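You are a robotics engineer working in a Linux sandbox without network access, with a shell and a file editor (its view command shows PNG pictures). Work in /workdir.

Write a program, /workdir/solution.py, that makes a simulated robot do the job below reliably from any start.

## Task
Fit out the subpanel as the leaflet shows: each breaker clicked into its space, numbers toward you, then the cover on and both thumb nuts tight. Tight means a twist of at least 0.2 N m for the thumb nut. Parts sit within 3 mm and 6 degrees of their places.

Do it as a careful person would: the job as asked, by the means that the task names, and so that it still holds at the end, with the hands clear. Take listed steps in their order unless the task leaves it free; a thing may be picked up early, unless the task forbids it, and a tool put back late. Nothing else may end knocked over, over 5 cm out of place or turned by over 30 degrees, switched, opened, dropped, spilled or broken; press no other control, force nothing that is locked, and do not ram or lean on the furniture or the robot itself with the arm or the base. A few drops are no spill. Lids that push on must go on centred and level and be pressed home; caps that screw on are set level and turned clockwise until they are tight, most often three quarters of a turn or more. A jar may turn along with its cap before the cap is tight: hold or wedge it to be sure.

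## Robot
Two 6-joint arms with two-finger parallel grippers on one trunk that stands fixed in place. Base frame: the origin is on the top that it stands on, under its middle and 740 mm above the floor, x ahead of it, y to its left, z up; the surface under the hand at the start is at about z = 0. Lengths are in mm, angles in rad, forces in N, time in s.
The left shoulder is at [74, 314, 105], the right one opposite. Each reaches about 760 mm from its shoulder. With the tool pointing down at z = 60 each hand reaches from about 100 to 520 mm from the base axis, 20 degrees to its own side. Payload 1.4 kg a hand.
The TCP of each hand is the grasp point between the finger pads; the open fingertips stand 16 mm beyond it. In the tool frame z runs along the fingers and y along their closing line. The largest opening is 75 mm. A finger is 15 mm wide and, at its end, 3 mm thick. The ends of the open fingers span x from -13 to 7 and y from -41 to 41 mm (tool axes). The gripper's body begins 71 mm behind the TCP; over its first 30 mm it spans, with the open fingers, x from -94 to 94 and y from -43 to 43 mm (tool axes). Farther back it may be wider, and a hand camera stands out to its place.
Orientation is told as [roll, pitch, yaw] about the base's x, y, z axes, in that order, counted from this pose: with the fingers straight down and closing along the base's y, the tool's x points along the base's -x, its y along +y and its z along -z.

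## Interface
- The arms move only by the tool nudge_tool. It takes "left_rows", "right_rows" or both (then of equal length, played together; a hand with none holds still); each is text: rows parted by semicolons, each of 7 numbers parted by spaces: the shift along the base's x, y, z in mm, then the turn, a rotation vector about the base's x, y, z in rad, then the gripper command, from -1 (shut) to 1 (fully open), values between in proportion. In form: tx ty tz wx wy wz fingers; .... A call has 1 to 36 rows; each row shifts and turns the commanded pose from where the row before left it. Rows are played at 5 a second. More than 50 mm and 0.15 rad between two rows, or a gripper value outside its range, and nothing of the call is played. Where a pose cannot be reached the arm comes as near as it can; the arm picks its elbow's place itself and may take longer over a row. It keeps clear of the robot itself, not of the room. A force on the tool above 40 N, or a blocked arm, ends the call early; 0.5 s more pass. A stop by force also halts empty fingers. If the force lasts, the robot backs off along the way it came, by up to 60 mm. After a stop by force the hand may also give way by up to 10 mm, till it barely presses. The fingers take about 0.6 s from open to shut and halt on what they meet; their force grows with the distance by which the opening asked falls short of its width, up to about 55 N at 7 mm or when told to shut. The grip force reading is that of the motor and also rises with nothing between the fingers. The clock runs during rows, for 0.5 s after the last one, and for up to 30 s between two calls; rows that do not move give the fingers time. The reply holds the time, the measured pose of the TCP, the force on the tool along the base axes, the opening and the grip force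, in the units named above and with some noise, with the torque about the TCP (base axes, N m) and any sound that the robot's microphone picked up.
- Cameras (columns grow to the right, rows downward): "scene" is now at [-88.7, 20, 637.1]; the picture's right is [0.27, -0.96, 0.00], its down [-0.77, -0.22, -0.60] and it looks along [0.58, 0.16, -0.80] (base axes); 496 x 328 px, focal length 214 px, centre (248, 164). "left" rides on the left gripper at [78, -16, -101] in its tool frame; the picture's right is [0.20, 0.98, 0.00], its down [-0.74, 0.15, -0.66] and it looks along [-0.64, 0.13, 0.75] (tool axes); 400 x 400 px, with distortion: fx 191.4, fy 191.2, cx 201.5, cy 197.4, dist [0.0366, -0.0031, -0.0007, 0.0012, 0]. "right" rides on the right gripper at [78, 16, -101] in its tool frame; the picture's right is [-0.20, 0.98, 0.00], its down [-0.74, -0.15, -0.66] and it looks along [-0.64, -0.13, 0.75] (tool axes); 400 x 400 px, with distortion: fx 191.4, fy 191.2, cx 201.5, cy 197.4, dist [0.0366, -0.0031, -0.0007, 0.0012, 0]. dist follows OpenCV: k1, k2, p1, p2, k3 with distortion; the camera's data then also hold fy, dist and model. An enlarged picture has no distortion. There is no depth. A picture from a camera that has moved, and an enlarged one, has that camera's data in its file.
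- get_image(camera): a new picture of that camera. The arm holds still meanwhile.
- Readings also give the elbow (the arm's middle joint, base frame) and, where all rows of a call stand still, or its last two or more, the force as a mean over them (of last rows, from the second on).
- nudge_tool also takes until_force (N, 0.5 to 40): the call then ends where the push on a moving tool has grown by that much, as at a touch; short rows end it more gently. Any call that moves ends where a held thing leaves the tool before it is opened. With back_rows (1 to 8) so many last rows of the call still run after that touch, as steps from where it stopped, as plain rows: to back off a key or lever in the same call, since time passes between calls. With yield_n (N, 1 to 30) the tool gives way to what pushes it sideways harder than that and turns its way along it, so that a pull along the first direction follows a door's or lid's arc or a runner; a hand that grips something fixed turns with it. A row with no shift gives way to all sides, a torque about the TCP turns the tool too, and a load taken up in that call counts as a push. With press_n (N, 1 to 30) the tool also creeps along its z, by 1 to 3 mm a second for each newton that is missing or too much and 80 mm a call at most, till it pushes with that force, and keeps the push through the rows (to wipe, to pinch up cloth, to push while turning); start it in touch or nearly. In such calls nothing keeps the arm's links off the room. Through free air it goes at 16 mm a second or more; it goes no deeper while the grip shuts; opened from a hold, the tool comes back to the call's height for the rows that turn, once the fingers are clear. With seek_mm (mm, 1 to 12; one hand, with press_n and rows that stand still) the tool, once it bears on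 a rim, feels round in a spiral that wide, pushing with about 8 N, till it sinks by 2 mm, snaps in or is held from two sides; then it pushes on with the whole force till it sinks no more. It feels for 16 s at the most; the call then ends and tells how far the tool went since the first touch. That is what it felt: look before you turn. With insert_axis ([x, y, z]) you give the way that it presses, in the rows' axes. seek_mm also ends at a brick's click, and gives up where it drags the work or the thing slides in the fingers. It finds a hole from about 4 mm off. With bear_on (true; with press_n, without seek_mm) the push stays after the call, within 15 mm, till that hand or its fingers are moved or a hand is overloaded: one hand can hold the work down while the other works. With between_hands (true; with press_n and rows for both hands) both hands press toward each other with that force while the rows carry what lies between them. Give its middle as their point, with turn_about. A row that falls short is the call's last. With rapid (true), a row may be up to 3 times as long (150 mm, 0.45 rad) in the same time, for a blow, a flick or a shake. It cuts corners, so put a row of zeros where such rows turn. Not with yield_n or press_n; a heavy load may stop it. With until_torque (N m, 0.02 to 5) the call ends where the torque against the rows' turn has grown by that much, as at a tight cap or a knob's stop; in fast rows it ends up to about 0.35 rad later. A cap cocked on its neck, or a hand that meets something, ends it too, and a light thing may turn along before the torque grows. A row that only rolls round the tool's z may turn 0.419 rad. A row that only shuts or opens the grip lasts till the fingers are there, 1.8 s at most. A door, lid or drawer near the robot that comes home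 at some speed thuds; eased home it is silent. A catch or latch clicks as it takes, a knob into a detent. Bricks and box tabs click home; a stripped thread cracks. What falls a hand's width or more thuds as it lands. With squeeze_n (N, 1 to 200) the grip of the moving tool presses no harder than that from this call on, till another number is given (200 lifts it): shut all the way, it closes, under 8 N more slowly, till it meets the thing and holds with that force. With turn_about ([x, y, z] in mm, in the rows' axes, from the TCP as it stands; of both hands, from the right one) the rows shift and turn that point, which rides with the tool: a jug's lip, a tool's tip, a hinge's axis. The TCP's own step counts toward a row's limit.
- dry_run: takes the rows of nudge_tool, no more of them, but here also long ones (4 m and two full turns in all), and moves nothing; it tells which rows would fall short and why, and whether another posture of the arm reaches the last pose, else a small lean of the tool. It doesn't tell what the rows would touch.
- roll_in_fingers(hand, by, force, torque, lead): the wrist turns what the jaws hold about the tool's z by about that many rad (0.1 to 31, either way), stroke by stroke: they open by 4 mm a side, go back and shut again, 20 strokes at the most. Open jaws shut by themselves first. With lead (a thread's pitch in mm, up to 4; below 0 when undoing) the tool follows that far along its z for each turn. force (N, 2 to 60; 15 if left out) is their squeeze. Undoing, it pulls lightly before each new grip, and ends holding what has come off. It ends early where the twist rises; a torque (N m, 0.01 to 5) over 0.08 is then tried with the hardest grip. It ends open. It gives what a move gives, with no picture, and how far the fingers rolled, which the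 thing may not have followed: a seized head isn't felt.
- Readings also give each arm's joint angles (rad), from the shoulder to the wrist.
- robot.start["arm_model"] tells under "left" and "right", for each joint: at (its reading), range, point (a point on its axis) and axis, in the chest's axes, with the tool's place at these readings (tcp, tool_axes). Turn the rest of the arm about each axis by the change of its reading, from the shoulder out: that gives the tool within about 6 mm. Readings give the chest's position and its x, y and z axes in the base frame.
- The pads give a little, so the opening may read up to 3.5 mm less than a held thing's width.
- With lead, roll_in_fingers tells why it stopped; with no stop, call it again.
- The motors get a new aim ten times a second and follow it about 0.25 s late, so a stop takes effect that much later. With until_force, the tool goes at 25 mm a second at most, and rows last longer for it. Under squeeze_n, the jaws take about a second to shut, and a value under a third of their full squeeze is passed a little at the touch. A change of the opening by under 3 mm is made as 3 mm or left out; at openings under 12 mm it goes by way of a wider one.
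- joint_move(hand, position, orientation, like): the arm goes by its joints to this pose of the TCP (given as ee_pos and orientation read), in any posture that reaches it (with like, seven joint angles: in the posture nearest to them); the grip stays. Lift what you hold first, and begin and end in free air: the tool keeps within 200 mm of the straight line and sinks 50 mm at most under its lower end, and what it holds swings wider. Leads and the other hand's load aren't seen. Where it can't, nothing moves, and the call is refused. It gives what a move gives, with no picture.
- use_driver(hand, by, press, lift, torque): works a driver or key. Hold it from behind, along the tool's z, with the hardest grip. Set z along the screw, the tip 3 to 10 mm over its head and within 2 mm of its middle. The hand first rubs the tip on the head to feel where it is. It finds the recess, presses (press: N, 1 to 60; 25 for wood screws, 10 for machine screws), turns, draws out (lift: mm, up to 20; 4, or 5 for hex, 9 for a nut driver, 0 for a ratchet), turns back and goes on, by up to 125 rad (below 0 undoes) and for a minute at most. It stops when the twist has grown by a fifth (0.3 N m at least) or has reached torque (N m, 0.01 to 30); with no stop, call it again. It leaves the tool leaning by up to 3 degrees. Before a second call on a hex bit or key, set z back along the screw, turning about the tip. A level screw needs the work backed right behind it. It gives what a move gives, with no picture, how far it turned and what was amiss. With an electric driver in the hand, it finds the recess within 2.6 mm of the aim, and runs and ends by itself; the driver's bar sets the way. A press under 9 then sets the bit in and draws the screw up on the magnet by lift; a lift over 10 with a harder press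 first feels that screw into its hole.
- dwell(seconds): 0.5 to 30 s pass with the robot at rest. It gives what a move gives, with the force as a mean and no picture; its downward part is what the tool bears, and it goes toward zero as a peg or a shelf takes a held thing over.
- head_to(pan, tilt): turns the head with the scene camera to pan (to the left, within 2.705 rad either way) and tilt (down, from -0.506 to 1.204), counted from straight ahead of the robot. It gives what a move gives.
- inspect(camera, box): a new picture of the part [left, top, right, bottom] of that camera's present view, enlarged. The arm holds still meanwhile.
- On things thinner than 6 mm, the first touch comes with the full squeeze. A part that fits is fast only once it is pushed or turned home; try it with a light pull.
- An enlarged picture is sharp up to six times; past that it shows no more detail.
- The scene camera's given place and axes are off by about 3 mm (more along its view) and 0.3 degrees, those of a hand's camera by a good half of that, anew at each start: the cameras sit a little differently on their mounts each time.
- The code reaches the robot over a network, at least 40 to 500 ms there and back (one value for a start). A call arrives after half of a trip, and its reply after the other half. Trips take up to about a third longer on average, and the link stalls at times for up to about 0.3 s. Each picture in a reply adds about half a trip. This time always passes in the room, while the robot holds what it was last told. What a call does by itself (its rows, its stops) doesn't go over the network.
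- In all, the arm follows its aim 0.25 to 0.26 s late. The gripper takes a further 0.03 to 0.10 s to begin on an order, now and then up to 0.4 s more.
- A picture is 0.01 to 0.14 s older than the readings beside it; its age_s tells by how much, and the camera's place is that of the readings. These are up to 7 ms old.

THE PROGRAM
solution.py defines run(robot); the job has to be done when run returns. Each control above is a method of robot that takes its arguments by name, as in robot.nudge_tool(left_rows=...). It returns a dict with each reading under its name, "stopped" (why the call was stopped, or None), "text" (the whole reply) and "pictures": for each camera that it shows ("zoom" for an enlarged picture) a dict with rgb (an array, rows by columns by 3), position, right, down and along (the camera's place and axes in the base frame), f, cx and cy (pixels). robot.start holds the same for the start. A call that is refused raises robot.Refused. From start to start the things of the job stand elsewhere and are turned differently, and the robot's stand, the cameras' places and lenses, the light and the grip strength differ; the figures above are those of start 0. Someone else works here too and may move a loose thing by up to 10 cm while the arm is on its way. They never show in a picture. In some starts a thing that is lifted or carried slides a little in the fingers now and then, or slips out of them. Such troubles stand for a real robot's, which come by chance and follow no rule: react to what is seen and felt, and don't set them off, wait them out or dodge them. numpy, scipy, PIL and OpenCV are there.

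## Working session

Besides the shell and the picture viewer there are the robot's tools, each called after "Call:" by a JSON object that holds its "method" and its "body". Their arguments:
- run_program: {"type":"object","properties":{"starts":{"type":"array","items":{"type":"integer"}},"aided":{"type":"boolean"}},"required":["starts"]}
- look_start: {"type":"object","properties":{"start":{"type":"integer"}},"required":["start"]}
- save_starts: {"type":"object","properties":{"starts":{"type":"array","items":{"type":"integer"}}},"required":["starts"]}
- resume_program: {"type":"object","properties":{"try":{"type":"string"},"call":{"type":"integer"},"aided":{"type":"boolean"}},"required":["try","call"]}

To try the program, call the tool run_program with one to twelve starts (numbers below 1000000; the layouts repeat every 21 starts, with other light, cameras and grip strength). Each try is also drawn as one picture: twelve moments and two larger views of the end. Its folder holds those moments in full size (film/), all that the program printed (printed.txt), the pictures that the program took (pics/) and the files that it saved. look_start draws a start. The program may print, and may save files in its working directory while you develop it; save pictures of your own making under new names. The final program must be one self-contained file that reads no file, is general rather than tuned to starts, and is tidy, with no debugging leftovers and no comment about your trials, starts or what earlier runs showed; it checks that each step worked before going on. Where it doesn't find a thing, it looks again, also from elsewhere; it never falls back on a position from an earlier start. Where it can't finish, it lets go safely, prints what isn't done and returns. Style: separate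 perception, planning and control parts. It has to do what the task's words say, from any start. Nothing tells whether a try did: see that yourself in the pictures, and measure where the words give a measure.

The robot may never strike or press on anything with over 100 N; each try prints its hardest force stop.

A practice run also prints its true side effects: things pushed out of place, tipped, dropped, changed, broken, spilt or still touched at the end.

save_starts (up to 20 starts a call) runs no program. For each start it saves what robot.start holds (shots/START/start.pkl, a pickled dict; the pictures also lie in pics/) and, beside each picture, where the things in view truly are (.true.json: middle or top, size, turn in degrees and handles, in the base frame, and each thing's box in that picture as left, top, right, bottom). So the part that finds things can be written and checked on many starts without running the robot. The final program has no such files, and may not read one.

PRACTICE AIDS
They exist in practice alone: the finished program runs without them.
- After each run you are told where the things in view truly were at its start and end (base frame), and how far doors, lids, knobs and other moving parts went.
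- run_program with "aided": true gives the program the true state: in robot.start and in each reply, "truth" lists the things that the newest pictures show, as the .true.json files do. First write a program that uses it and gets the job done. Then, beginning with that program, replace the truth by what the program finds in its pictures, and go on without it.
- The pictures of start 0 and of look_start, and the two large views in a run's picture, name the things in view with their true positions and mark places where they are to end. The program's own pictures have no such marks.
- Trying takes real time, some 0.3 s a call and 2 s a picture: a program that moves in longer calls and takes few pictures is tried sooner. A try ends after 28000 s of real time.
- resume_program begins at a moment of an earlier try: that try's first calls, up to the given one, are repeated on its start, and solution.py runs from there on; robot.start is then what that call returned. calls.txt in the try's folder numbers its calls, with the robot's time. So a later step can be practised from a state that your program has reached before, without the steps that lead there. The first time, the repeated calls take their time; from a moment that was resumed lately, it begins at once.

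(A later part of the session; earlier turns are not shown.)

```bash
cd /workdir && sed -n 286,316p src/job.py; echo ------; cat src/kin.py src/cam.py src/arm.py
```

```text
            move = planner.next_move(thing, goal)
            if move or (planner.drag_for if thing.kind == "cover" else planner.sweep_for)(thing):
                return move
            move = thing.kind != "cover" and planner.room_to_sweep(thing, goal)
            if move:
                return move
        for other in self.eyes.things:
            other.failed = []
        idle = self.planner.idle
        if np.linalg.norm(thing.T[:3, 3] - idle.kin.base) < 380:
            idle.park(1.3 if idle.q[0] > -1 else 0.4)
            self.planner.note_robot()
        self.eyes.lose(thing)
        raise Trouble(f"the {thing.kind} is out of reach")

    def take(self, thing, goal):
        """Get a thing into a grip with which it can be set at its goal, moving it or its neighbours first if need be.
        Gives whether that is done; it breaks off when something has left its place."""
        planner, looked, seen = self.planner, None, None
        for _ in range(16):
            if thing not in self.eyes.things or self.eyes.gone:
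                break
            move = self.choose(thing, goal)
            if move is None:
                (self.drag if thing.kind == "cover" else self.sweep)(thing)
                continue
            item, grip, spot = move
            tool = item.T @ grip.T
            print("move", item.kind, desc(grip), None if spot is None else spot[:3, 3], "!" * (self.arm.least_bend < 0.1))  #D
            offset = twist_between(planner.above(tool, 55), self.arm.pose())
            if self.arm.opening != grip.opening:
------
import numpy as np
from scipy.spatial.transform import Rotation

UP = np.array([0.0, 0.0, 1.0])
TOOL_DOWN = np.diag([-1.0, 1.0, -1.0])


def rot(vector):
    return Rotation.from_rotvec(vector).as_matrix()


def rotvec(matrix):
    return Rotation.from_matrix(matrix).as_rotvec()


def pose(rotation=None, position=(0.0, 0.0, 0.0)):
    T = np.eye(4)
    if rotation is not None:
        T[:3, :3] = rotation
    T[:3, 3] = position
    return T


def inv(T):
    return pose(T[:3, :3].T, -T[:3, :3].T @ T[:3, 3])


def apply(T, points):
    return np.asarray(points, float) @ T[:3, :3].T + T[:3, 3]


def flat_pose(x, y, yaw, z=0.0):
    return pose(rot(UP * yaw), (x, y, z))


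def yaw_of(T):
    return np.arctan2(T[1, 0], T[0, 0])


def level(T):
    return flat_pose(*T[:2, 3], yaw_of(T))


def wrap(angle):
    return (angle + np.pi) % (2 * np.pi) - np.pi


def in_parts(function, items, size):
    """A function of many items, worked out for so many at a time to spare memory."""
    return np.concatenate([function(items[first:first + size]) for first in range(0, len(items), size)])


class Kinematics:
    """Forward and inverse kinematics of one arm, as its motors read it."""

    JOINTS = [0, 1, 3, 4, 5, 6]

    def __init__(self, model, chest):
        at = np.array(model["at"])[self.JOINTS]
        self.limits = np.array(model["range"])[self.JOINTS]
        self.points = np.array(model["point"])[self.JOINTS] + chest
        self.axes = np.array(model["axis"])[self.JOINTS]
        self.axes /= np.linalg.norm(self.axes, axis=1)[:, None]
        tool = Rotation.from_matrix(np.array(model["tool_axes"]).T).as_matrix()
        self.tool = pose(tool, np.array(model["tcp"]) + chest)
        self.points, self.axes, self.tool = self.chain(-at)
        self.base = self.points[0] * [1, 1, 0]
        self.signs = np.sign([self.axes[0, 2], self.axes[4, 0]])
        wrist = np.array([self.points[5, 0], self.points[4, 1], self.points[4, 2]])
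        self.wrist = apply(inv(self.tool), wrist)
        self.shoulder = (self.points[1] - self.base)[[0, 2]]
        self.upper = self.points[2, 2] - self.points[1, 2]
        fore = self.points[3] - self.points[2]
        self.fore, self.fore_bend = np.hypot(fore[0], fore[2]), np.arctan2(fore[0], fore[2])
        self.neck = wrist[2] - self.points[3, 2]

    def links(self, q):
        """How far each link has been carried from its place at zero angles, for one or many sets of angles."""
        q = np.asarray(q, float)
        R = rot((self.axes * q[..., None]).reshape(-1, 3)).reshape(*q.shape, 3, 3)
        T = np.zeros((*q.shape, 4, 4))
        T[..., :3, :3], T[..., 3, 3] = R, 1
        T[..., :3, 3] = self.points - (R @ self.points[..., None])[..., 0]
        for j in range(1, 6):
            T[..., j, :, :] = T[..., j - 1, :, :] @ T[..., j, :, :]
        return T

    def chain(self, q):
        """Points and axes of the joints, and the tool's pose, at the angles q."""
        T = self.links(q)
        points = (T[:, :3, :3] @ self.points[..., None])[..., 0] + T[:, :3, 3]
        return points, (T[:, :3, :3] @ self.axes[..., None])[..., 0], T[5] @ self.tool

    def forward(self, q):
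        return self.links(q)[..., 5, :, :] @ self.tool

    def jacobian(self, q, point=None):
        """Shift of a point of the tool (mm, the TCP if none is given) and turn of the tool per joint angle."""
        points, axes, T = self.chain(q)
        return np.c_[np.cross(axes, (T[:3, 3] if point is None else point) - points), axes].T

    def inverse(self, T):
        """Elbow-up joint angles for a tool pose and their margin to the limits (below 0: out of reach)."""
        w = apply(T, self.wrist) - self.base
        azimuth = np.arctan2(w[1], w[0])
        R = rot(-UP * azimuth) @ T[:3, :3]
        z = R[:, 2]
        pitch = np.arctan2(z[0], z[2]) % (2 * np.pi)
        reach = np.array([np.hypot(w[0], w[1]), w[2]]) - self.neck * np.array([np.sin(pitch), np.cos(pitch)])
        reach -= self.shoulder
        span = np.linalg.norm(reach)
        cosine = (span ** 2 - self.upper ** 2 - self.fore ** 2) / (2 * self.upper * self.fore)
        bend = np.arccos(np.clip(cosine, -1, 1))
        q2 = np.arctan2(*reach) - np.arctan2(self.fore * np.sin(bend), self.upper + self.fore * np.cos(bend))
        q3 = bend - self.fore_bend
        q5 = np.arccos(np.clip(self.signs[1] * z[1], -1, 1))
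        rest = rot([-self.signs[1] * q5, 0, 0]) @ rot([0, -pitch, 0]) @ R @ self.tool[:3, :3].T
        q = np.array([self.signs[0] * azimuth, q2, q3, pitch - q2 - q3, q5, np.arctan2(rest[0, 2], rest[0, 0])])
        return q, min(self.margin(q), (self.upper + self.fore - span) / 30)

    def margin(self, q):
        return min((q - self.limits[:, 0]).min(), (self.limits[:, 1] - q).min())
import cv2


class View:
    """A picture with the camera that took it."""

    def __init__(self, picture):
        self.rgb = picture["rgb"]
        axes = np.array([picture["right"], picture["down"], picture["along"]], float).T
        self.T = pose(Rotation.from_matrix(axes).as_matrix(), picture["position"])
        self.f = np.array([picture["f"], picture.get("fy", picture["f"])], float)
        self.centre = np.array([picture["cx"], picture["cy"]], float) - 0.5
        self.dist = np.array(picture.get("dist", np.zeros(5)), float)
        self.size = np.array(self.rgb.shape[1::-1])
        self.blurs = {}
        light = cv2.GaussianBlur(self.rgb.max(2).astype(np.float32), (0, 0), 10)
        self.gain = np.clip(110 / (light[..., None] + 5), 1, 4)

    def blurred(self, sigma):
        if sigma not in self.blurs:
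            self.blurs[sigma] = cv2.GaussianBlur(self.rgb.astype(np.float32), (0, 0), sigma)
        return self.blurs[sigma]

    def lit(self, sigma):
        """The blurred picture with its shadows brightened."""
        return self.blurred(sigma) * self.gain

    def pixels(self, local):
        """Pixels of points given in the camera's own frame."""
        n = local[..., :2] / np.maximum(local[..., 2:], 1e-3)
        if self.dist.any():
            k1, k2, p1, p2, _ = self.dist
            x, y = n[..., 0], n[..., 1]
            r2 = np.minimum(x * x + y * y, 4.0)
            gain = 1 + k1 * r2 + k2 * r2 * r2
            n = np.stack([x * gain + 2 * p1 * x * y + p2 * (r2 + 2 * x * x),
                          y * gain + 2 * p2 * x * y + p1 * (r2 + 2 * y * y)], -1)
        return n * self.f + self.centre

    def project(self, points):
        return self.pixels(apply(inv(self.T), points))

    def rays(self, pixels):
        n = (np.asarray(pixels, float).reshape(-1, 2) - self.centre) / self.f
        if self.dist.any():
            n = cv2.undistortPoints(n[:, None], np.eye(3), self.dist)[:, 0]
        return np.c_[n, np.ones(len(n))] @ self.T[:3, :3].T

    def ground(self, pixels, z):
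        """Where the pixels' rays meet the level plane at height z."""
        rays = self.rays(pixels)
        return self.T[:3, 3] + rays * ((z - self.T[2, 3]) / rays[:, 2:])
class Trouble(Exception):
    """A step went wrong in a way that a fresh look and another attempt may mend."""


class Arm:
    """One arm: where its tool truly is, and moves that allow for the friction in its joints."""

    DRAG = np.array([5, 18, 14, 11, 9, 9]) * 1e-3
    PLAY = np.array([2.7, 0, 0, 0, 1.7, 0]) * 1e-3
    STIFFNESS = np.array([80, 80, 80, 10, 10, 10]) * 1e3
    EASY_BEND, STRETCHED = 0.3, 0.03

    def __init__(self, robot, side):
        self.robot, self.side = robot, side
        self.kin = Kinematics(robot.start["arm_model"][side], np.array(robot.start["chest position"], float))
        self.errors = np.zeros(12)
        self.errors_cov = np.diag([0.008, 0.012, 0.012, 0.045, 0.03, 0.045, 8, 8, 5, 3, 3, 2]) ** 2
        self.q, self.load, self.least_gap, self.least_bend = None, None, -1.0, self.EASY_BEND
        self.snaps, self.pops = 0, 0
        self.read(robot.start)
        self.command, self.opening, self.halt = self.motor.copy(), self.gap, ""
        self.drag = np.array([self.DRAG, self.DRAG])
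        self.lens = View(robot.start["pictures"][side])
        self.camera = inv(self.reading) @ self.lens.T
        joints = [*self.kin.points[1:4], apply(self.kin.tool, self.kin.wrist)]
        self.limbs = [[capsule(a, b, 46)] for a, b in zip(joints, joints[1:])]
        self.wrist = [capsule(self.kin.wrist + [0, 0, 45], self.kin.wrist, 40)]

    def read(self, reply):
        self.reply, side = reply, self.side
        turn = Rotation.from_euler("xyz", reply[side + "_orientation"]).as_matrix()
        self.reading = pose(turn @ TOOL_DOWN, reply[side + "_ee_pos"])
        angles = np.array(reply[side + "_joint angles"])[Kinematics.JOINTS]
        self.motor = np.clip(self.kin.inverse(self.reading)[0], angles - 0.001, angles + 0.001)
        self.q = self.motor if self.q is None else np.clip(self.q, self.motor - self.PLAY, self.motor + self.PLAY)
        self.gap, self.force = reply[side + "_finger_gap"], np.array(reply[side + "_contact_force"])
        self.listen(reply)

    def listen(self, reply):
        """Count the sounds of catches taking hold and letting go."""
        self.snaps += str(reply.get("heard")).count("snap")
        self.pops += str(reply.get("heard")).count("pop")
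        if odd(reply) and 'torque grew' not in str(reply.get('stopped')): print("   REPLY", str(odd(reply)).replace('; the commanded pose is now the measured one',''))  #D

    def pose(self, q=None, errors=None):
        """The tool's true pose at these link angles, as far as the pictures have taught it."""
        e = self.errors if errors is None else errors
        return pose(None, e[6:9]) @ self.kin.forward((self.q if q is None else q) + e[:6]) @ pose(None, e[9:])

    def solve(self, T):
        """The link angles that truly give this tool pose, and their margin to the arm's limits.
        A nearly straight elbow counts as a limit, since the arm doesn't come to rest there."""
        e = self.errors
        q, margin = self.kin.inverse(pose(None, -e[6:9]) @ T @ pose(None, -e[9:]))
        q = q - e[:6]
        return q, min(margin, self.kin.margin(q), (q[2] + self.kin.fore_bend - self.least_bend) / 3)

    def roll(self, q=None):
        """How far the wrist is turned clockwise round the tool's axis; the two arms mirror each other."""
        return self.kin.signs[1] * (self.q if q is None else q)[5]

    def learn(self, tool, cov):
        """Take in that the tool is truly at this pose, known with this covariance."""
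        here = self.pose()
        steps = np.diag([1e-4] * 6 + [0.1] * 6)
        H = np.stack([twist_between(here, self.pose(errors=self.errors + d)) / d.sum() for d in steps], 1)
        S = H @ self.errors_cov @ H.T + cov + spread(0.8, 0.25)
        gain = self.errors_cov @ H.T @ np.linalg.inv(S)
        self.errors = self.errors + gain @ twist_between(here, tool)
        self.errors_cov = self.errors_cov - gain @ S @ gain.T

    def doubt(self):
        """The covariance of the tool's pose."""
        here = self.pose()
        steps = np.diag([1e-4] * 6 + [0.1] * 6)
        H = np.stack([twist_between(here, self.pose(errors=self.errors + d)) / d.sum() for d in steps], 1)
        return H @ self.errors_cov @ H.T + spread(1.5, 0.4)

    def solids(self):
        """The arm's parts as a scene."""
        links = pose(None, self.errors[6:9]) @ self.kin.links(self.q + self.errors[:6])
        return list(zip(self.limbs, links[1:4])) + [(FOOT, pose(None, self.kin.base)),
                                                    (gripper_solids(self.gap) + self.wrist, self.pose())]

    def send(self, commands, **options):
        """Play commanded joint angles, one set a row. Gives whether all were played; if not, halt tells why."""
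        grip, self.halt = np.clip(2 * self.opening / FULL_GAP - 1, -1, 1), ""
        for first in range(0, len(commands), 36):
            rows, last = [], self.kin.forward(self.command)
            for q in commands[first:first + 36]:
                T = self.kin.forward(q)
                step = np.r_[T[:3, 3] - last[:3, 3], rotvec(T[:3, :3] @ last[:3, :3].T), grip]
                rows.append(" ".join("%.5f" % value for value in step))
                last, self.command = T, q
            self.read(self.robot.nudge_tool(**{self.side + "_rows": ";".join(rows)}, **options))
            if self.reply["stopped"] or any("out of reach" in key for key in self.reply):
                self.halt = self.reply["stopped"] or "out of reach"
                self.come_to_rest()
            if self.gap < self.least_gap:
                raise Trouble("it slipped out of the fingers")
            if self.halt:
                return False
        return True

    def come_to_rest(self):
        """After a move that was cut short, make the command agree with where the arm is."""
        where = {name: self.reply[f"{self.side}_{key}"]
                 for name, key in (("position", "ee_pos"), ("orientation", "orientation"), ("like", "joint angles"))}
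        self.command = self.motor.copy()
        try:
            self.read(self.robot.joint_move(hand=self.side, **where))
        except self.robot.Refused:
            print("   joint_move refused")  #D
            pass

    def bend(self, q, force, point):
        """How far the command has to lie beyond these angles for a point of the tool (tool frame) to exert a force."""
        at = apply(self.kin.forward(q + self.errors[:6]), point)
        return self.kin.jacobian(q + self.errors[:6], at)[:3].T @ force / self.STIFFNESS

    def sag(self, q):
        """The bend that bears the load (its weight and its middle in the tool frame)."""
        return np.zeros(6) if self.load is None else self.bend(q, UP * self.load[0], self.load[1])

    def press(self, force, point, rows=4):
        """Push with a point of the tool from where the arm is."""
        self.send(list(np.linspace(self.command, self.motor + self.bend(self.q, force, point), rows + 1)[1:]))

    def lead(self, way):
        return (self.PLAY + np.where(way > 0, self.drag[0], self.drag[1])) * np.sign(way)

    def follow(self, path, speed=30.0, rest=1, push=None, **options):
        """Go through link angles at about so many mm a row, leading each joint by its friction."""
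        commands, at = [], self.q
        lead = np.clip(self.command - self.q - self.sag(self.q), self.lead(-np.ones(6)), self.lead(np.ones(6)))
        for goal in path:
            lead = np.where(np.abs(goal - at) > 0.0015, self.lead(goal - at), lead)
            start = commands[-1] if commands else self.command
            bend = self.sag(goal) if push is None else self.bend(goal, *push)
            end = np.clip(goal + lead + bend, self.kin.limits[:, 0] + 0.004, self.kin.limits[:, 1] - 0.004)
            T = self.kin.forward(np.linspace(start, end, 9))
            shift = np.linalg.norm(np.diff(T[:, :3, 3], axis=0), axis=1).max() * 8
            turn = max(np.linalg.norm(rotvec(a[:3, :3] @ b[:3, :3].T)) for a, b in zip(T, T[1:])) * 8
            count = int(max(shift / speed, turn / min(0.12, speed / 120), np.abs(end - start).max() / 0.15)) + 1
            commands += list(np.linspace(start, end, count + 1)[1:])
            at, self.q = goal, goal
        return self.send(commands + commands[-1:] * rest, **options)

    def settle(self, T, point=(0, 0, 0), tolerance=0.6, tries=6):
        """Bring a point of the tool (tool frame) to where the pose T has it. Gives what is left of the error."""
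        scale = np.array([1, 1, 0.5, 60, 60, 60])
        for attempt in range(tries + 1):
            here = self.pose()
            error = np.r_[apply(T, point) - apply(here, point), rotvec(T[:3, :3] @ here[:3, :3].T)]
            if np.linalg.norm(error * scale) < tolerance or attempt == tries:
                return error
            J = self.kin.jacobian(self.q + self.errors[:6], apply(here, point) - self.errors[6:9]) * scale[:, None]
            step = self.best_step(J, error * scale)
            if not step.any():
                return error
            goal, before = self.q + step, self.q
            if not self.follow([goal], rest=2):
                return error
            for j in np.flatnonzero(step):
                way = int(step[j] < 0)
                short = (goal[j] - self.q[j]) * np.sign(step[j])
                stuck = abs(self.q[j] - before[j]) < 0.001
                self.drag[way, j] = np.clip(self.drag[way, j] + (0.8 if stuck else 0.5) * short,
                                            0.2 * self.DRAG[j], 2.5 * self.DRAG[j])

    @staticmethod
    def best_step(J, error):
        """The joint step that mends an error with the fewest joints, since each one that moves adds its own jerk."""
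        jerk = np.linalg.norm(J, axis=0) * 0.0015
        best, least = np.zeros(6), error @ error
        for mask in range(1, 64):
            used = [j for j in range(6) if mask >> j & 1]
            step = np.zeros(6)
            step[used] = np.linalg.lstsq(J[:, used], error, rcond=None)[0]
            cost = np.sum((J @ step - error) ** 2) + np.sum(jerk[used] ** 2)
            if cost < least and np.abs(step[used]).min() > 0.0016:
                best, least = step, cost
        return best

    def line(self, T, start=None, spacing=8.0):
        """Link angles along the straight way to a tool pose, or None where that leaves the arm's reach."""
        start = self.pose() if start is None else start
        shift, turn = T[:3, 3] - start[:3, 3], rotvec(T[:3, :3] @ start[:3, :3].T)
        count = int(max(np.linalg.norm(shift) / spacing, np.linalg.norm(turn) / 0.08)) + 1
        solved = [self.solve(pose(rot(turn * s) @ start[:3, :3], start[:3, 3] + shift * s))
                  for s in np.arange(1, count + 1) / count]
        return [q for q, _ in solved] if min(margin for _, margin in solved) > 0 else None

    def park(self, outward=0.7):
        """Draw the hand up and back over the arm's own foot, and turn it outward by so much."""
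        self.follow([np.array([turn, -1.0, 1.7, 1.3, np.pi / 2, 0.0]) for turn in (self.q[0], -outward)], speed=40)

    def open_to(self, gap, rows=3, **options):
        self.opening = gap
        self.send([self.command] * rows, **options)

    def view(self, box=None):
        """A picture from the hand's camera at rest, placed where the tool truly is."""
        for _ in range(4):
            if box is None:
                reply = self.robot.get_image(camera=self.side)
            else:
                reply = self.robot.inspect(camera=self.side, box=[int(v) for v in box])
            self.listen(reply)
            view = View(reply["pictures"][self.side if box is None else "zoom"])
            if np.linalg.norm(view.T[:3, 3] - apply(self.reading, self.camera[:3, 3])) < 3:
                break
            print("   still moving", view.T[:3, 3] - apply(self.reading, self.camera[:3, 3]))  #D
            self.read(self.robot.dwell(seconds=1))
        view.T = self.pose() @ self.camera
        return view
```

```bash
cd /workdir && cat src/fit.py src/models.py
```

```text
from copy import copy
from scipy.spatial import ConvexHull


class Solid:
    """A convex piece of one colour. Colour None: it only hides things. Traced False: its edges aren't used.
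    Shiny: it may look lighter or darker than what is beside it."""

    def __init__(self, vertices, colour, traced=True, shiny=False):
        self.vertices, self.shiny = np.array(vertices, float), shiny
        self.colour = None if colour is None else np.array(colour, float)
        hull = ConvexHull(self.vertices)
        _, first, face = np.unique(hull.equations.round(4) + 0.0, axis=0, return_index=True, return_inverse=True)
        self.planes = hull.equations[first]
        self.edges = sorted({tuple(sorted(np.delete(corners, k)))
                             for i, corners in enumerate(hull.simplices) for k in range(3)
                             if traced and colour is not None and face[i] != face[hull.neighbors[i, k]]})
        self.middle = self.vertices.mean(0)
        self.radius = np.linalg.norm(self.vertices - self.middle, axis=1).max()

    def moved(self, T):
        solid = copy(self)
        solid.vertices, solid.middle, solid.planes = apply(T, self.vertices), apply(T, self.middle), self.planes @ inv(T)
        return solid

    def hit(self, origin, rays):
        """Distance along each unit ray to the surface (inf: missed) and the face that it meets."""
        slope = rays @ self.planes[:, :3].T
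        height = self.planes[:, :3] @ origin + self.planes[:, 3]
        t = -height / np.where(np.abs(slope) < 1e-9, 1e-9, slope)
        entering = np.where(slope <= -1e-9, t, -np.inf)
        near, far = entering.max(1), np.where(slope > -1e-9, t, np.inf).min(1)
        return np.where((near < far) & (near > 0), near, np.inf), entering.argmax(1)


def box(x, y, z, colour, traced=True):
    return Solid([(a, b, c) for a in x for b in y for c in z], colour, traced)


def cylinder(x, y, radius, z, colour, sides=16, shiny=False):
    angles = np.arange(sides) * 2 * np.pi / sides
    radius *= 2 / (1 + np.cos(np.pi / sides))
    return Solid([(x + radius * np.cos(a), y + radius * np.sin(a), c) for a in angles for c in z], colour, shiny=shiny)


def cast(origin, rays, scene):
    """Distance and shaded colour (nan: unknown) that each unit ray meets in a list of (solids, pose)."""
    depth, colour = np.full(len(rays), np.inf), np.full((len(rays), 3), np.nan)
    for solids, T in scene:
        start, local = apply(inv(T), origin), rays @ T[:3, :3]
        for solid in solids:
            offset = solid.middle - start
            near = np.flatnonzero(offset @ offset - (local @ offset) ** 2 < solid.radius ** 2)
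            if not len(near):
                continue
            t, face = solid.hit(start, local[near])
            nearer = t < depth[near]
            near = near[nearer]
            depth[near] = t[nearer]
            if solid.colour is None:
                colour[near] = np.nan
            else:
                upward = solid.planes[face[nearer], :3] @ T[2, :3]
                colour[near] = (0.68 + 0.32 * np.maximum(upward, 0))[:, None] * solid.colour
    return depth, colour


def unit(v):
    return v / np.maximum(np.linalg.norm(v, axis=-1, keepdims=True), 1e-9)


class Outline:
    """The edges of a thing that a view should show, with the step in colour across each of them."""

    def __init__(self, view, solids, T, others, spacing=5.0, border=3):
        self.view, origin = view, view.T[:3, 3]
        ends = np.array([s.vertices[list(e)] for s in solids for e in s.edges])
        depth = np.maximum(np.linalg.norm(apply(T, ends.mean(1)) - origin, axis=1), 60)
        length = np.linalg.norm(ends[:, 1] - ends[:, 0], axis=1) * view.f[0] / depth
        count = np.round(length / spacing).astype(int).clip(1, 120) * (length > 0.8)
        edge = np.repeat(np.arange(len(ends)), count)
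        share = np.concatenate([(np.arange(n) + 0.5) / n for n in count if n] or [[]])
        points = ends[edge, 0] + share[:, None] * (ends[edge, 1] - ends[edge, 0])
        self.points, self.tangents = points, unit(ends[edge, 1] - ends[edge, 0])
        self.edge, self.shiny = edge, np.array([s.shiny for s in solids for _ in s.edges])[edge]
        uv, normal, depth = self.project(T)
        keep = (depth > 20) & (uv > border).all(1) & (uv < view.size - 1 - border).all(1)
        self.contrast = np.zeros((len(points), 3))
        self.select(keep)
        if not keep.any():
            return
        uv, normal = uv[keep], normal[keep]
        towards = apply(T, self.points) - origin
        sides = [unit(view.rays(uv + k * normal)) for k in (-0.9, 0.9, -4, 4)]
        depth, colour = cast(origin, np.concatenate([unit(towards)] + sides), [(solids, T)] + others)
        depth, colour = depth.reshape(5, -1), colour.reshape(5, -1, 3)
        self.contrast = colour[2] - colour[1]
        self.select((depth[0] > np.linalg.norm(towards, axis=1) - 0.5) & np.isfinite(colour[1:]).all((0, 2))
                    & (np.linalg.norm(np.nan_to_num(self.contrast), axis=1) > 30))

    def select(self, keep):
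        for name in ("points", "tangents", "contrast", "edge", "shiny"):
            setattr(self, name, getattr(self, name)[keep])

    def __len__(self):
        return len(self.points)

    def project(self, T):
        """Pixels, normals in the picture and depths of the edge points."""
        local = inv(self.view.T) @ T
        points = apply(local, self.points)
        uv = self.view.pixels(points)
        along = unit(self.view.pixels(points + 0.5 * self.tangents @ local[:3, :3].T) - uv)
        return uv, along[:, ::-1] * [-1, 1], points[:, 2]

    def scores(self, poses, T, blur, most=160):
        """How well the picture, blurred by so many pixels, agrees with each of many poses near T."""
        pick = np.linspace(0, len(self) - 1, min(most, len(self))).astype(int)
        normal = self.project(T)[1][pick]
        local = inv(self.view.T) @ poses
        uv = self.view.pixels(self.points[pick] @ local[:, :3, :3].transpose(0, 2, 1) + local[:, None, :3, 3])
        image = self.view.lit(blur)
        step = sample(image, uv + blur * normal) - sample(image, uv - blur * normal)
        size = np.linalg.norm(self.contrast[pick], axis=1)
        agreed, alien = compare(step, self.contrast[pick], self.shiny[pick])
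        return (np.tanh((agreed - 0.7 * alien) / (0.25 * size + 8)) * np.sqrt(size)).sum(1) / np.sqrt(size).sum()

    def match(self, T, reach):
        """For each edge point: the normal, the pixel of the best step within reach, and that step's weight."""
        uv, normal, _ = self.project(T)
        stride = max(0.5, reach / 10)
        offsets = np.arange(-np.ceil(reach / stride) - 1, np.ceil(reach / stride) + 1.1) * stride
        image, half = self.view.lit(0.7 if reach < 9 else 1.3), max(1.0, stride)
        line = uv[:, None] + offsets[:, None] * normal[:, None]
        step = sample(image, line + half * normal[:, None]) - sample(image, line - half * normal[:, None])
        agreed, alien = compare(step, self.contrast[:, None], self.shiny[:, None])
        strength = np.tanh((agreed - 0.5 * alien) / (0.2 * np.linalg.norm(self.contrast, axis=1)[:, None] + 5))
        peak = (agreed[:, 1:-1] >= agreed[:, :-2]) & (agreed[:, 1:-1] > agreed[:, 2:])
        merit = np.where(peak, strength[:, 1:-1], -1) * np.exp(-0.5 * (offsets[1:-1] / reach) ** 2)
        rows, best = np.arange(len(uv)), merit.argmax(1) + 1
        before, at, after = (agreed[rows, best + k] for k in (-1, 0, 1))
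        shift = offsets[best] + stride * np.clip(0.5 * (after - before) / np.maximum(2 * at - before - after, 1e-6), -1, 1)
        weight = np.where(peak[rows, best - 1], np.clip(strength[rows, best] * 1.6 - 0.25, 0, 1), 0)
        weight *= (uv > 1).all(1) & (uv < self.view.size - 2).all(1)
        return normal, uv + shift[:, None] * normal, weight

    def confirmed(self, T, tolerance=1.2):
        """For each edge point: how well the picture confirms it, how much it counts, and the axis that it runs along."""
        normal, found, weight = self.match(T, 2 * tolerance)
        miss = ((found - self.project(T)[0]) * normal).sum(1)
        return np.c_[weight * np.exp(-0.5 * (miss / tolerance) ** 2), np.sqrt(np.linalg.norm(self.contrast, axis=1)),
                     np.abs(self.tangents).argmax(1)]


def compare(step, contrast, shiny):
    """The parts of steps in colour that do and don't agree with the expected ones."""
    direction = np.where(shiny[..., None], unit(step), unit(contrast))
    agreed = (step * direction).sum(-1)
    return agreed, np.linalg.norm(step - agreed[..., None] * direction, axis=-1)


def sample(image, uv):
    uv = uv.astype(np.float32)
    return cv2.remap(image, uv[..., 0], uv[..., 1], cv2.INTER_LINEAR, borderMode=cv2.BORDER_REPLICATE)


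def nudged(T, twist):
    """The pose shifted (mm) and turned (rad) in its own frame."""
    return T @ pose(rot(twist[3:]), twist[:3])


def twist_between(A, B):
    D = inv(A) @ B
    return np.r_[D[:3, 3], rotvec(D[:3, :3])]


def skew(v):
    return np.cross(np.eye(3), v)


def carried(cov, T):
    """The covariance of a frame's twist, told in another frame that lies at T in it."""
    R = T[:3, :3].T
    A = np.block([[R, -R @ skew(T[:3, 3])], [np.zeros((3, 3)), R]])
    return A @ cov @ A.T


def spread(shift, turn):
    """A twist's covariance from its deviations in mm and degrees."""
    return np.diag(np.r_[np.ones(3) * shift, np.radians(np.ones(3) * turn)] ** 2)


def refine(outlines, T, prior, cov, reaches):
    """Pull the pose onto the edges in the pictures, held by a prior. Gives the pose and its covariance."""
    stiffness, steps = np.linalg.inv(cov), np.diag([0.1] * 3 + [0.001] * 3)
    H = stiffness
    for reach in reaches:
        rows = []
        for outline in outlines:
            normal, found, weight = outline.match(T, reach)
            uv = outline.project(T)[0]
            J = np.stack([((outline.view.project(apply(nudged(T, d), outline.points)) - uv) * normal).sum(1) / d.sum()
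                          for d in steps], 1)
            alike = np.bincount(outline.edge)[outline.edge]
            rows.append(np.c_[J, ((found - uv) * normal).sum(1), weight / np.sqrt(1 + alike / 2)])
        rows = np.concatenate(rows)
        J, miss, weight = rows[:, :6], rows[:, 6], rows[:, 7]
        twist, away = np.zeros(6), twist_between(prior, T)
        for width in (0.8, 0.5, 0.3, 0.25):
            scale = max(0.55, width * reach)
            w = weight / (1 + ((miss - J @ twist) / scale) ** 2) ** 2 / max(0.7, reach / 4) ** 2
            H = stiffness + J.T @ (J * w[:, None])
            twist = np.linalg.solve(H, J.T @ (w * miss) - stiffness @ away)
        T = nudged(T, twist)
    return T, np.linalg.inv(H)


class Fit:
    """A thing's pose as found in pictures, its covariance, and the share of its edges that they confirm:
    of all (support), and of those along x or along y, whichever is less (weakest)."""

    def __init__(self, T, cov, outlines=()):
        self.T, self.cov, self.support, self.weakest, self.count = T, cov, 0.0, 0.0, sum(len(o) for o in outlines)
        if outlines:
            share, weight, axis = np.concatenate([outline.confirmed(T) for outline in outlines]).T
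            self.support = np.average(share, weights=weight)
            self.weakest = min((np.average(share[axis == k], weights=weight[axis == k]) for k in (0, 1) if (axis == k).sum() > 15),
                               default=self.support)


def settle(views, solids, T, prior, cov, others, reach=6.0):
    """The fit that is reached from the pose T. others(T) lists what else is there."""
    for reaches in ((reach, reach * 0.7, reach * 0.5), (3.0, 2.0, 2.0)):
        outlines = [o for o in (Outline(view, solids, T, others(T) + view.robot) for view in views) if len(o) > 5]
        if not outlines:
            return Fit(prior, cov)
        T, found_cov = refine(outlines, T, prior, cov, reaches)
    return Fit(T, found_cov, outlines)


def locate(views, solids, prior, cov, others, tries=4):
    """Search the first view for the thing round a prior pose, and fit the best finds to all views."""
    outline = Outline(views[0], solids, prior, others(prior) + views[0].robot, border=-15)
    if len(outline) < 8:
        return Fit(prior, cov)
    random = np.random.default_rng(0)
    twists = random.standard_normal((2500, 6)) @ np.linalg.cholesky(cov).T * 1.2
    twists[0] = 0
    marks = outline.points[np.linspace(0, len(outline) - 1, 12).astype(int)]

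    def posed(twists):
        poses = np.tile(np.eye(4), (len(twists), 1, 1))
        poses[:, :3, :3], poses[:, :3, 3] = rot(twists[:, 3:]), twists[:, :3]
        poses = prior @ poses
        return poses, views[0].project(marks @ poses[:, :3, :3].transpose(0, 2, 1) + poses[:, None, :3, 3])

    poses, uv = posed(twists)
    doubt = np.median(np.linalg.norm(uv - uv[0], axis=2))
    blur = 1.5 if doubt < 6 else 2.5 if doubt < 14 else 4.0
    score = outline.scores(poses, prior, blur)
    parents = twists[np.argsort(-score)[:40]]
    twists = np.concatenate([parents, np.repeat(parents, 40, 0) + 0.25 * twists[:1600]])
    poses, uv = posed(twists)
    stiffness = np.linalg.inv(cov)
    score = outline.scores(poses, prior, max(1.5, blur * 0.7)) - 0.002 * ((twists @ stiffness) * twists).sum(1)
    fits = []
    while len(fits) < tries and score.max() > -1:
        best = score.argmax()
        score[np.linalg.norm(uv - uv[best], axis=2).mean(1) < 2 * blur] = -9
        fits.append(settle(views, solids, poses[best], prior, cov, others, 2 * blur + 1))

    def merit(fit):
        away = twist_between(prior, fit.T)
        return fit.support - 0.003 * away @ stiffness @ away
    return max(fits, key=merit)
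WOOD, STEEL, BLACK, BRASS = (140, 100, 72), (155, 155, 158), (48, 46, 48), (185, 140, 45)
PAINT = {"red": (190, 45, 40), "green": (45, 125, 60), "blue": (45, 80, 165),
         "yellow": (205, 165, 40), "white": (205, 200, 195)}
PITCH, SEAT_Z, RIM_Z, STUD_Z = 25.4, 26.0, 74.0, 90.0
SHOULDER_Z, BOSS_Z, FULL_GAP = 46.2, 62.4, 75.0
TIGHT_Z, THREAD_Z = 77.0, 83.0
STUDS = [(-108.0, -70.0), (85.0, 70.0)]
TURNS = np.arange(12) * np.pi / 6


def panel_solids():
    solids = [box((-155, 155), (-107, 107), (0, 18), (172, 142, 95)),
              box((-134, 134), (-94, 94), (18, 21), (100, 100, 104), False),
              box((-108, 108), (-39, 39), (21, 26), (58, 56, 58), False),
              box((-104.1, 104.1), (9, 27.2), (25.9, 26.4), (195, 105, 58)),
              box((-101.3, 101.3), (-66.9, -48.6), (21, 22.1), (170, 166, 162)),
              box((-115, 49.5), (66.1, 76.1), (21, 33.5), (175, 172, 172))]
    for s in (-1, 1):
        solids += [box((s * 134.7, s * 132.1), (-89, 89), (18, RIM_Z), STEEL),
                   box((-129, 129), (s * 94.8, s * 92.2), (18, RIM_Z), STEEL),
                   box((-108, 108), (s * 39, s * 41.9), (21, 36.8), BLACK, s < 0)]
        solids += [box((s * 128.5, s * 135), (t * 88.5, t * 95), (18, RIM_Z), None) for t in (-1, 1)]
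    for x in (np.arange(8) - 3.5) * PITCH:
        solids.append(box((x - 0.6, x + 0.6), (12.1, 24.1), (26.4, 43), (150, 62, 32)))
    for x in (np.arange(7) - 3) * PITCH:
        solids.append(box((x - 0.5, x + 0.5), (-66.8, -48.7), (22, 22.12), (115, 112, 110)))
    for x, y in STUDS:
        solids += [cylinder(x, y, 8.1, (21, 74.4), STEEL), cylinder(x, y, 2.8, (74.4, STUD_Z), (235, 232, 230), 8)]
    return solids


def breaker_solids(colour):
    extra = PITCH / 2 if colour == "green" else 0.0
    w = 12 + extra
    return [box((-w, w), (-38, 38), (0, SHOULDER_Z), BLACK),
            box((-w, w), (-22, 22), (SHOULDER_Z, BOSS_Z), PAINT[colour]),
            box((3.8 - w, w - 3.8), (-2.8, 18.3), (61, BOSS_Z + 0.1), BLACK),
            box((5 - w, w - 5), (-0.4, 7.9), (BOSS_Z, 71), BLACK)] + [
        cylinder(x, -30.2, 3.6, (SHOULDER_Z, 47), (170, 168, 168), 8) for x in sorted({extra, -extra})]


def cover_solids():
    solids = [box((-45, 85), (-82, -58), (2, 3.1), (205, 198, 188)), box((-45, 85), (-58, -42), (2, 3.1), (215, 130, 35))]
    for s in (-1, 1):
        solids += [box((-135, 135), (s * 23.6, s * 95), (0, 3), STEEL), box((s * 103.2, s * 135), (-23.7, 23.7), (0, 3), STEEL),
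                   box((s * 103.2, s * 106.1), (-26.5, 26.5), (3, 20.8), STEEL),
                   box((-103.2, 103.2), (s * 23.6, s * 26.5), (3, 20.8), STEEL)]
    return solids + [cylinder(x, y, 4.1, (2, 3.05), (70, 55, 45), 12) for x, y in STUDS]


def nut_solids():
    return [cylinder(0, 0, 12.5, (4.8, 16), BRASS, 24, True), cylinder(0, 0, 4.4, (15, 16.05), (60, 35, 15), 16, True),
            cylinder(0, 0, 7.1, (0, 4.8), BRASS, 16, True), cylinder(0, 0, 4.2, (-0.05, 1), (60, 35, 15), 16, True)]


def stud_solids():
    return [cylinder(0, 0, 3, (RIM_Z, STUD_Z - 1), STEEL, 16, True), cylinder(0, 0, 2.05, (RIM_Z, STUD_Z), (235,) * 3, 12, True)]


def leaflet_solids():
    return [Solid([(x, y + d, z) for x in (-211, 211) for y, z in ((-95, 0), (54, 265)) for d in (0, 2)], (170, 160, 145))]


def gripper_solids(gap):
    """What the gripper hides from its own camera, in the tool frame."""
    finger = [(-13, 0, 17), (4, 0, 17), (-13, 4, 17), (4, 4, 17), (-15, 0, 0), (9, 0, 0), (-15, 8, 0), (9, 8, 0),
              (-60, 0, -71), (25, 0, -71), (-60, 45, -71), (25, 45, -71)]
    return [Solid([(x, s * (gap / 2 + y), z) for x, y, z in finger], None) for s in (-1, 1)] + [
        box((-90, 10), (-94, 94), (-130, -68), None)]


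TABLE = [box((-1500, 1500), (-1500, 1500), (-50, 0), WOOD, False)]
SOLIDS = {"panel": panel_solids(), "cover": cover_solids(), "nut": nut_solids(), "leaflet": leaflet_solids(),
          **{colour: breaker_solids(colour) for colour in PAINT}}


CORNERS = {kind: np.concatenate([solid.vertices for solid in solids]) for kind, solids in SOLIDS.items()}
MIDDLES = {kind: (corners.min(0) + corners.max(0)) / 2 for kind, corners in CORNERS.items()}


def lying(kind, R):
    """The pose in which a thing that is turned so touches the table, with its middle over the origin."""
    return pose(R, -R @ MIDDLES[kind] * [1, 1, 0] - UP * (CORNERS[kind] @ R[2]).min())


def tipped_nuts(*tilts):
    return [lying("nut", rot([0, -tilt, 0]) @ rot(UP * turn)) for tilt in tilts for turn in TURNS]


QUARTER_TURNS = [rot(np.pi / 2 * np.array(axis)) for axis in ([0, 1, 0], [0, -1, 0], [1, 0, 0], [-1, 0, 0])]

# The ways in which a thing lies on the table, and those in which it may be let go; the more upright, the earlier.
RESTS = {**{kind: [np.eye(4)] for kind in SOLIDS},
         **{colour: [np.eye(4)] + [lying(colour, R) for R in QUARTER_TURNS] for colour in PAINT},
         "nut": [np.eye(4), *tipped_nuts(np.pi / 2), tipped_nuts(np.pi)[0]]}
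RELEASES = {**RESTS, "nut": [np.eye(4), *tipped_nuts(0.2, 0.4, np.pi / 2, 1.75, 1.9), RESTS["nut"][-1]]}


def rest_of(kind, T):
    return max(RESTS[kind], key=lambda rest: rest[2, :3] @ T[2, :3])


def rested(kind, T):
    """The nearest pose in which the thing rests on the table."""
    rest = rest_of(kind, T)
    return flat_pose(*apply(T, MIDDLES[kind])[:2], yaw_of(T @ inv(rest))) @ rest


def settled(kind, T, most=None):
    """The pose at rest on the table if the thing is nearly in it (tilted by most at the most), else the pose itself."""
    rest = rested(kind, T)
    tilt, height = np.arccos(min(rest[2, :3] @ T[2, :3], 1)), (apply(T, MIDDLES[kind]) - apply(rest, MIDDLES[kind]))[2]
    return rest if height < 5 and tilt < (most or {"cover": 0.06, "nut": 0.3}.get(kind, 0.15)) else T


def upright(T):
    return T[2, 2] > 0.9


def capsule(a, b, radius):
    corners = np.array([(x, y, z) for x in (-1, 0, 1) for y in (-1, 0, 1) for z in (-1, 0, 1) if x or y or z])
    return Solid(np.concatenate([end + radius * unit(corners) for end in (a, b)]), None)


MAST = [cylinder(2, 0, 56, (0, 25), None), box((-38, 38), (-38, 38), (0, 110), None),
        capsule(np.array([0.0, 0, 90]), np.array([-140.0, 0, 500]), 22)]
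FOOT = [box((-42, 42), (-103, 103), (0, 22), None), cylinder(0, 0, 50, (0, 150), None, 8)]
```

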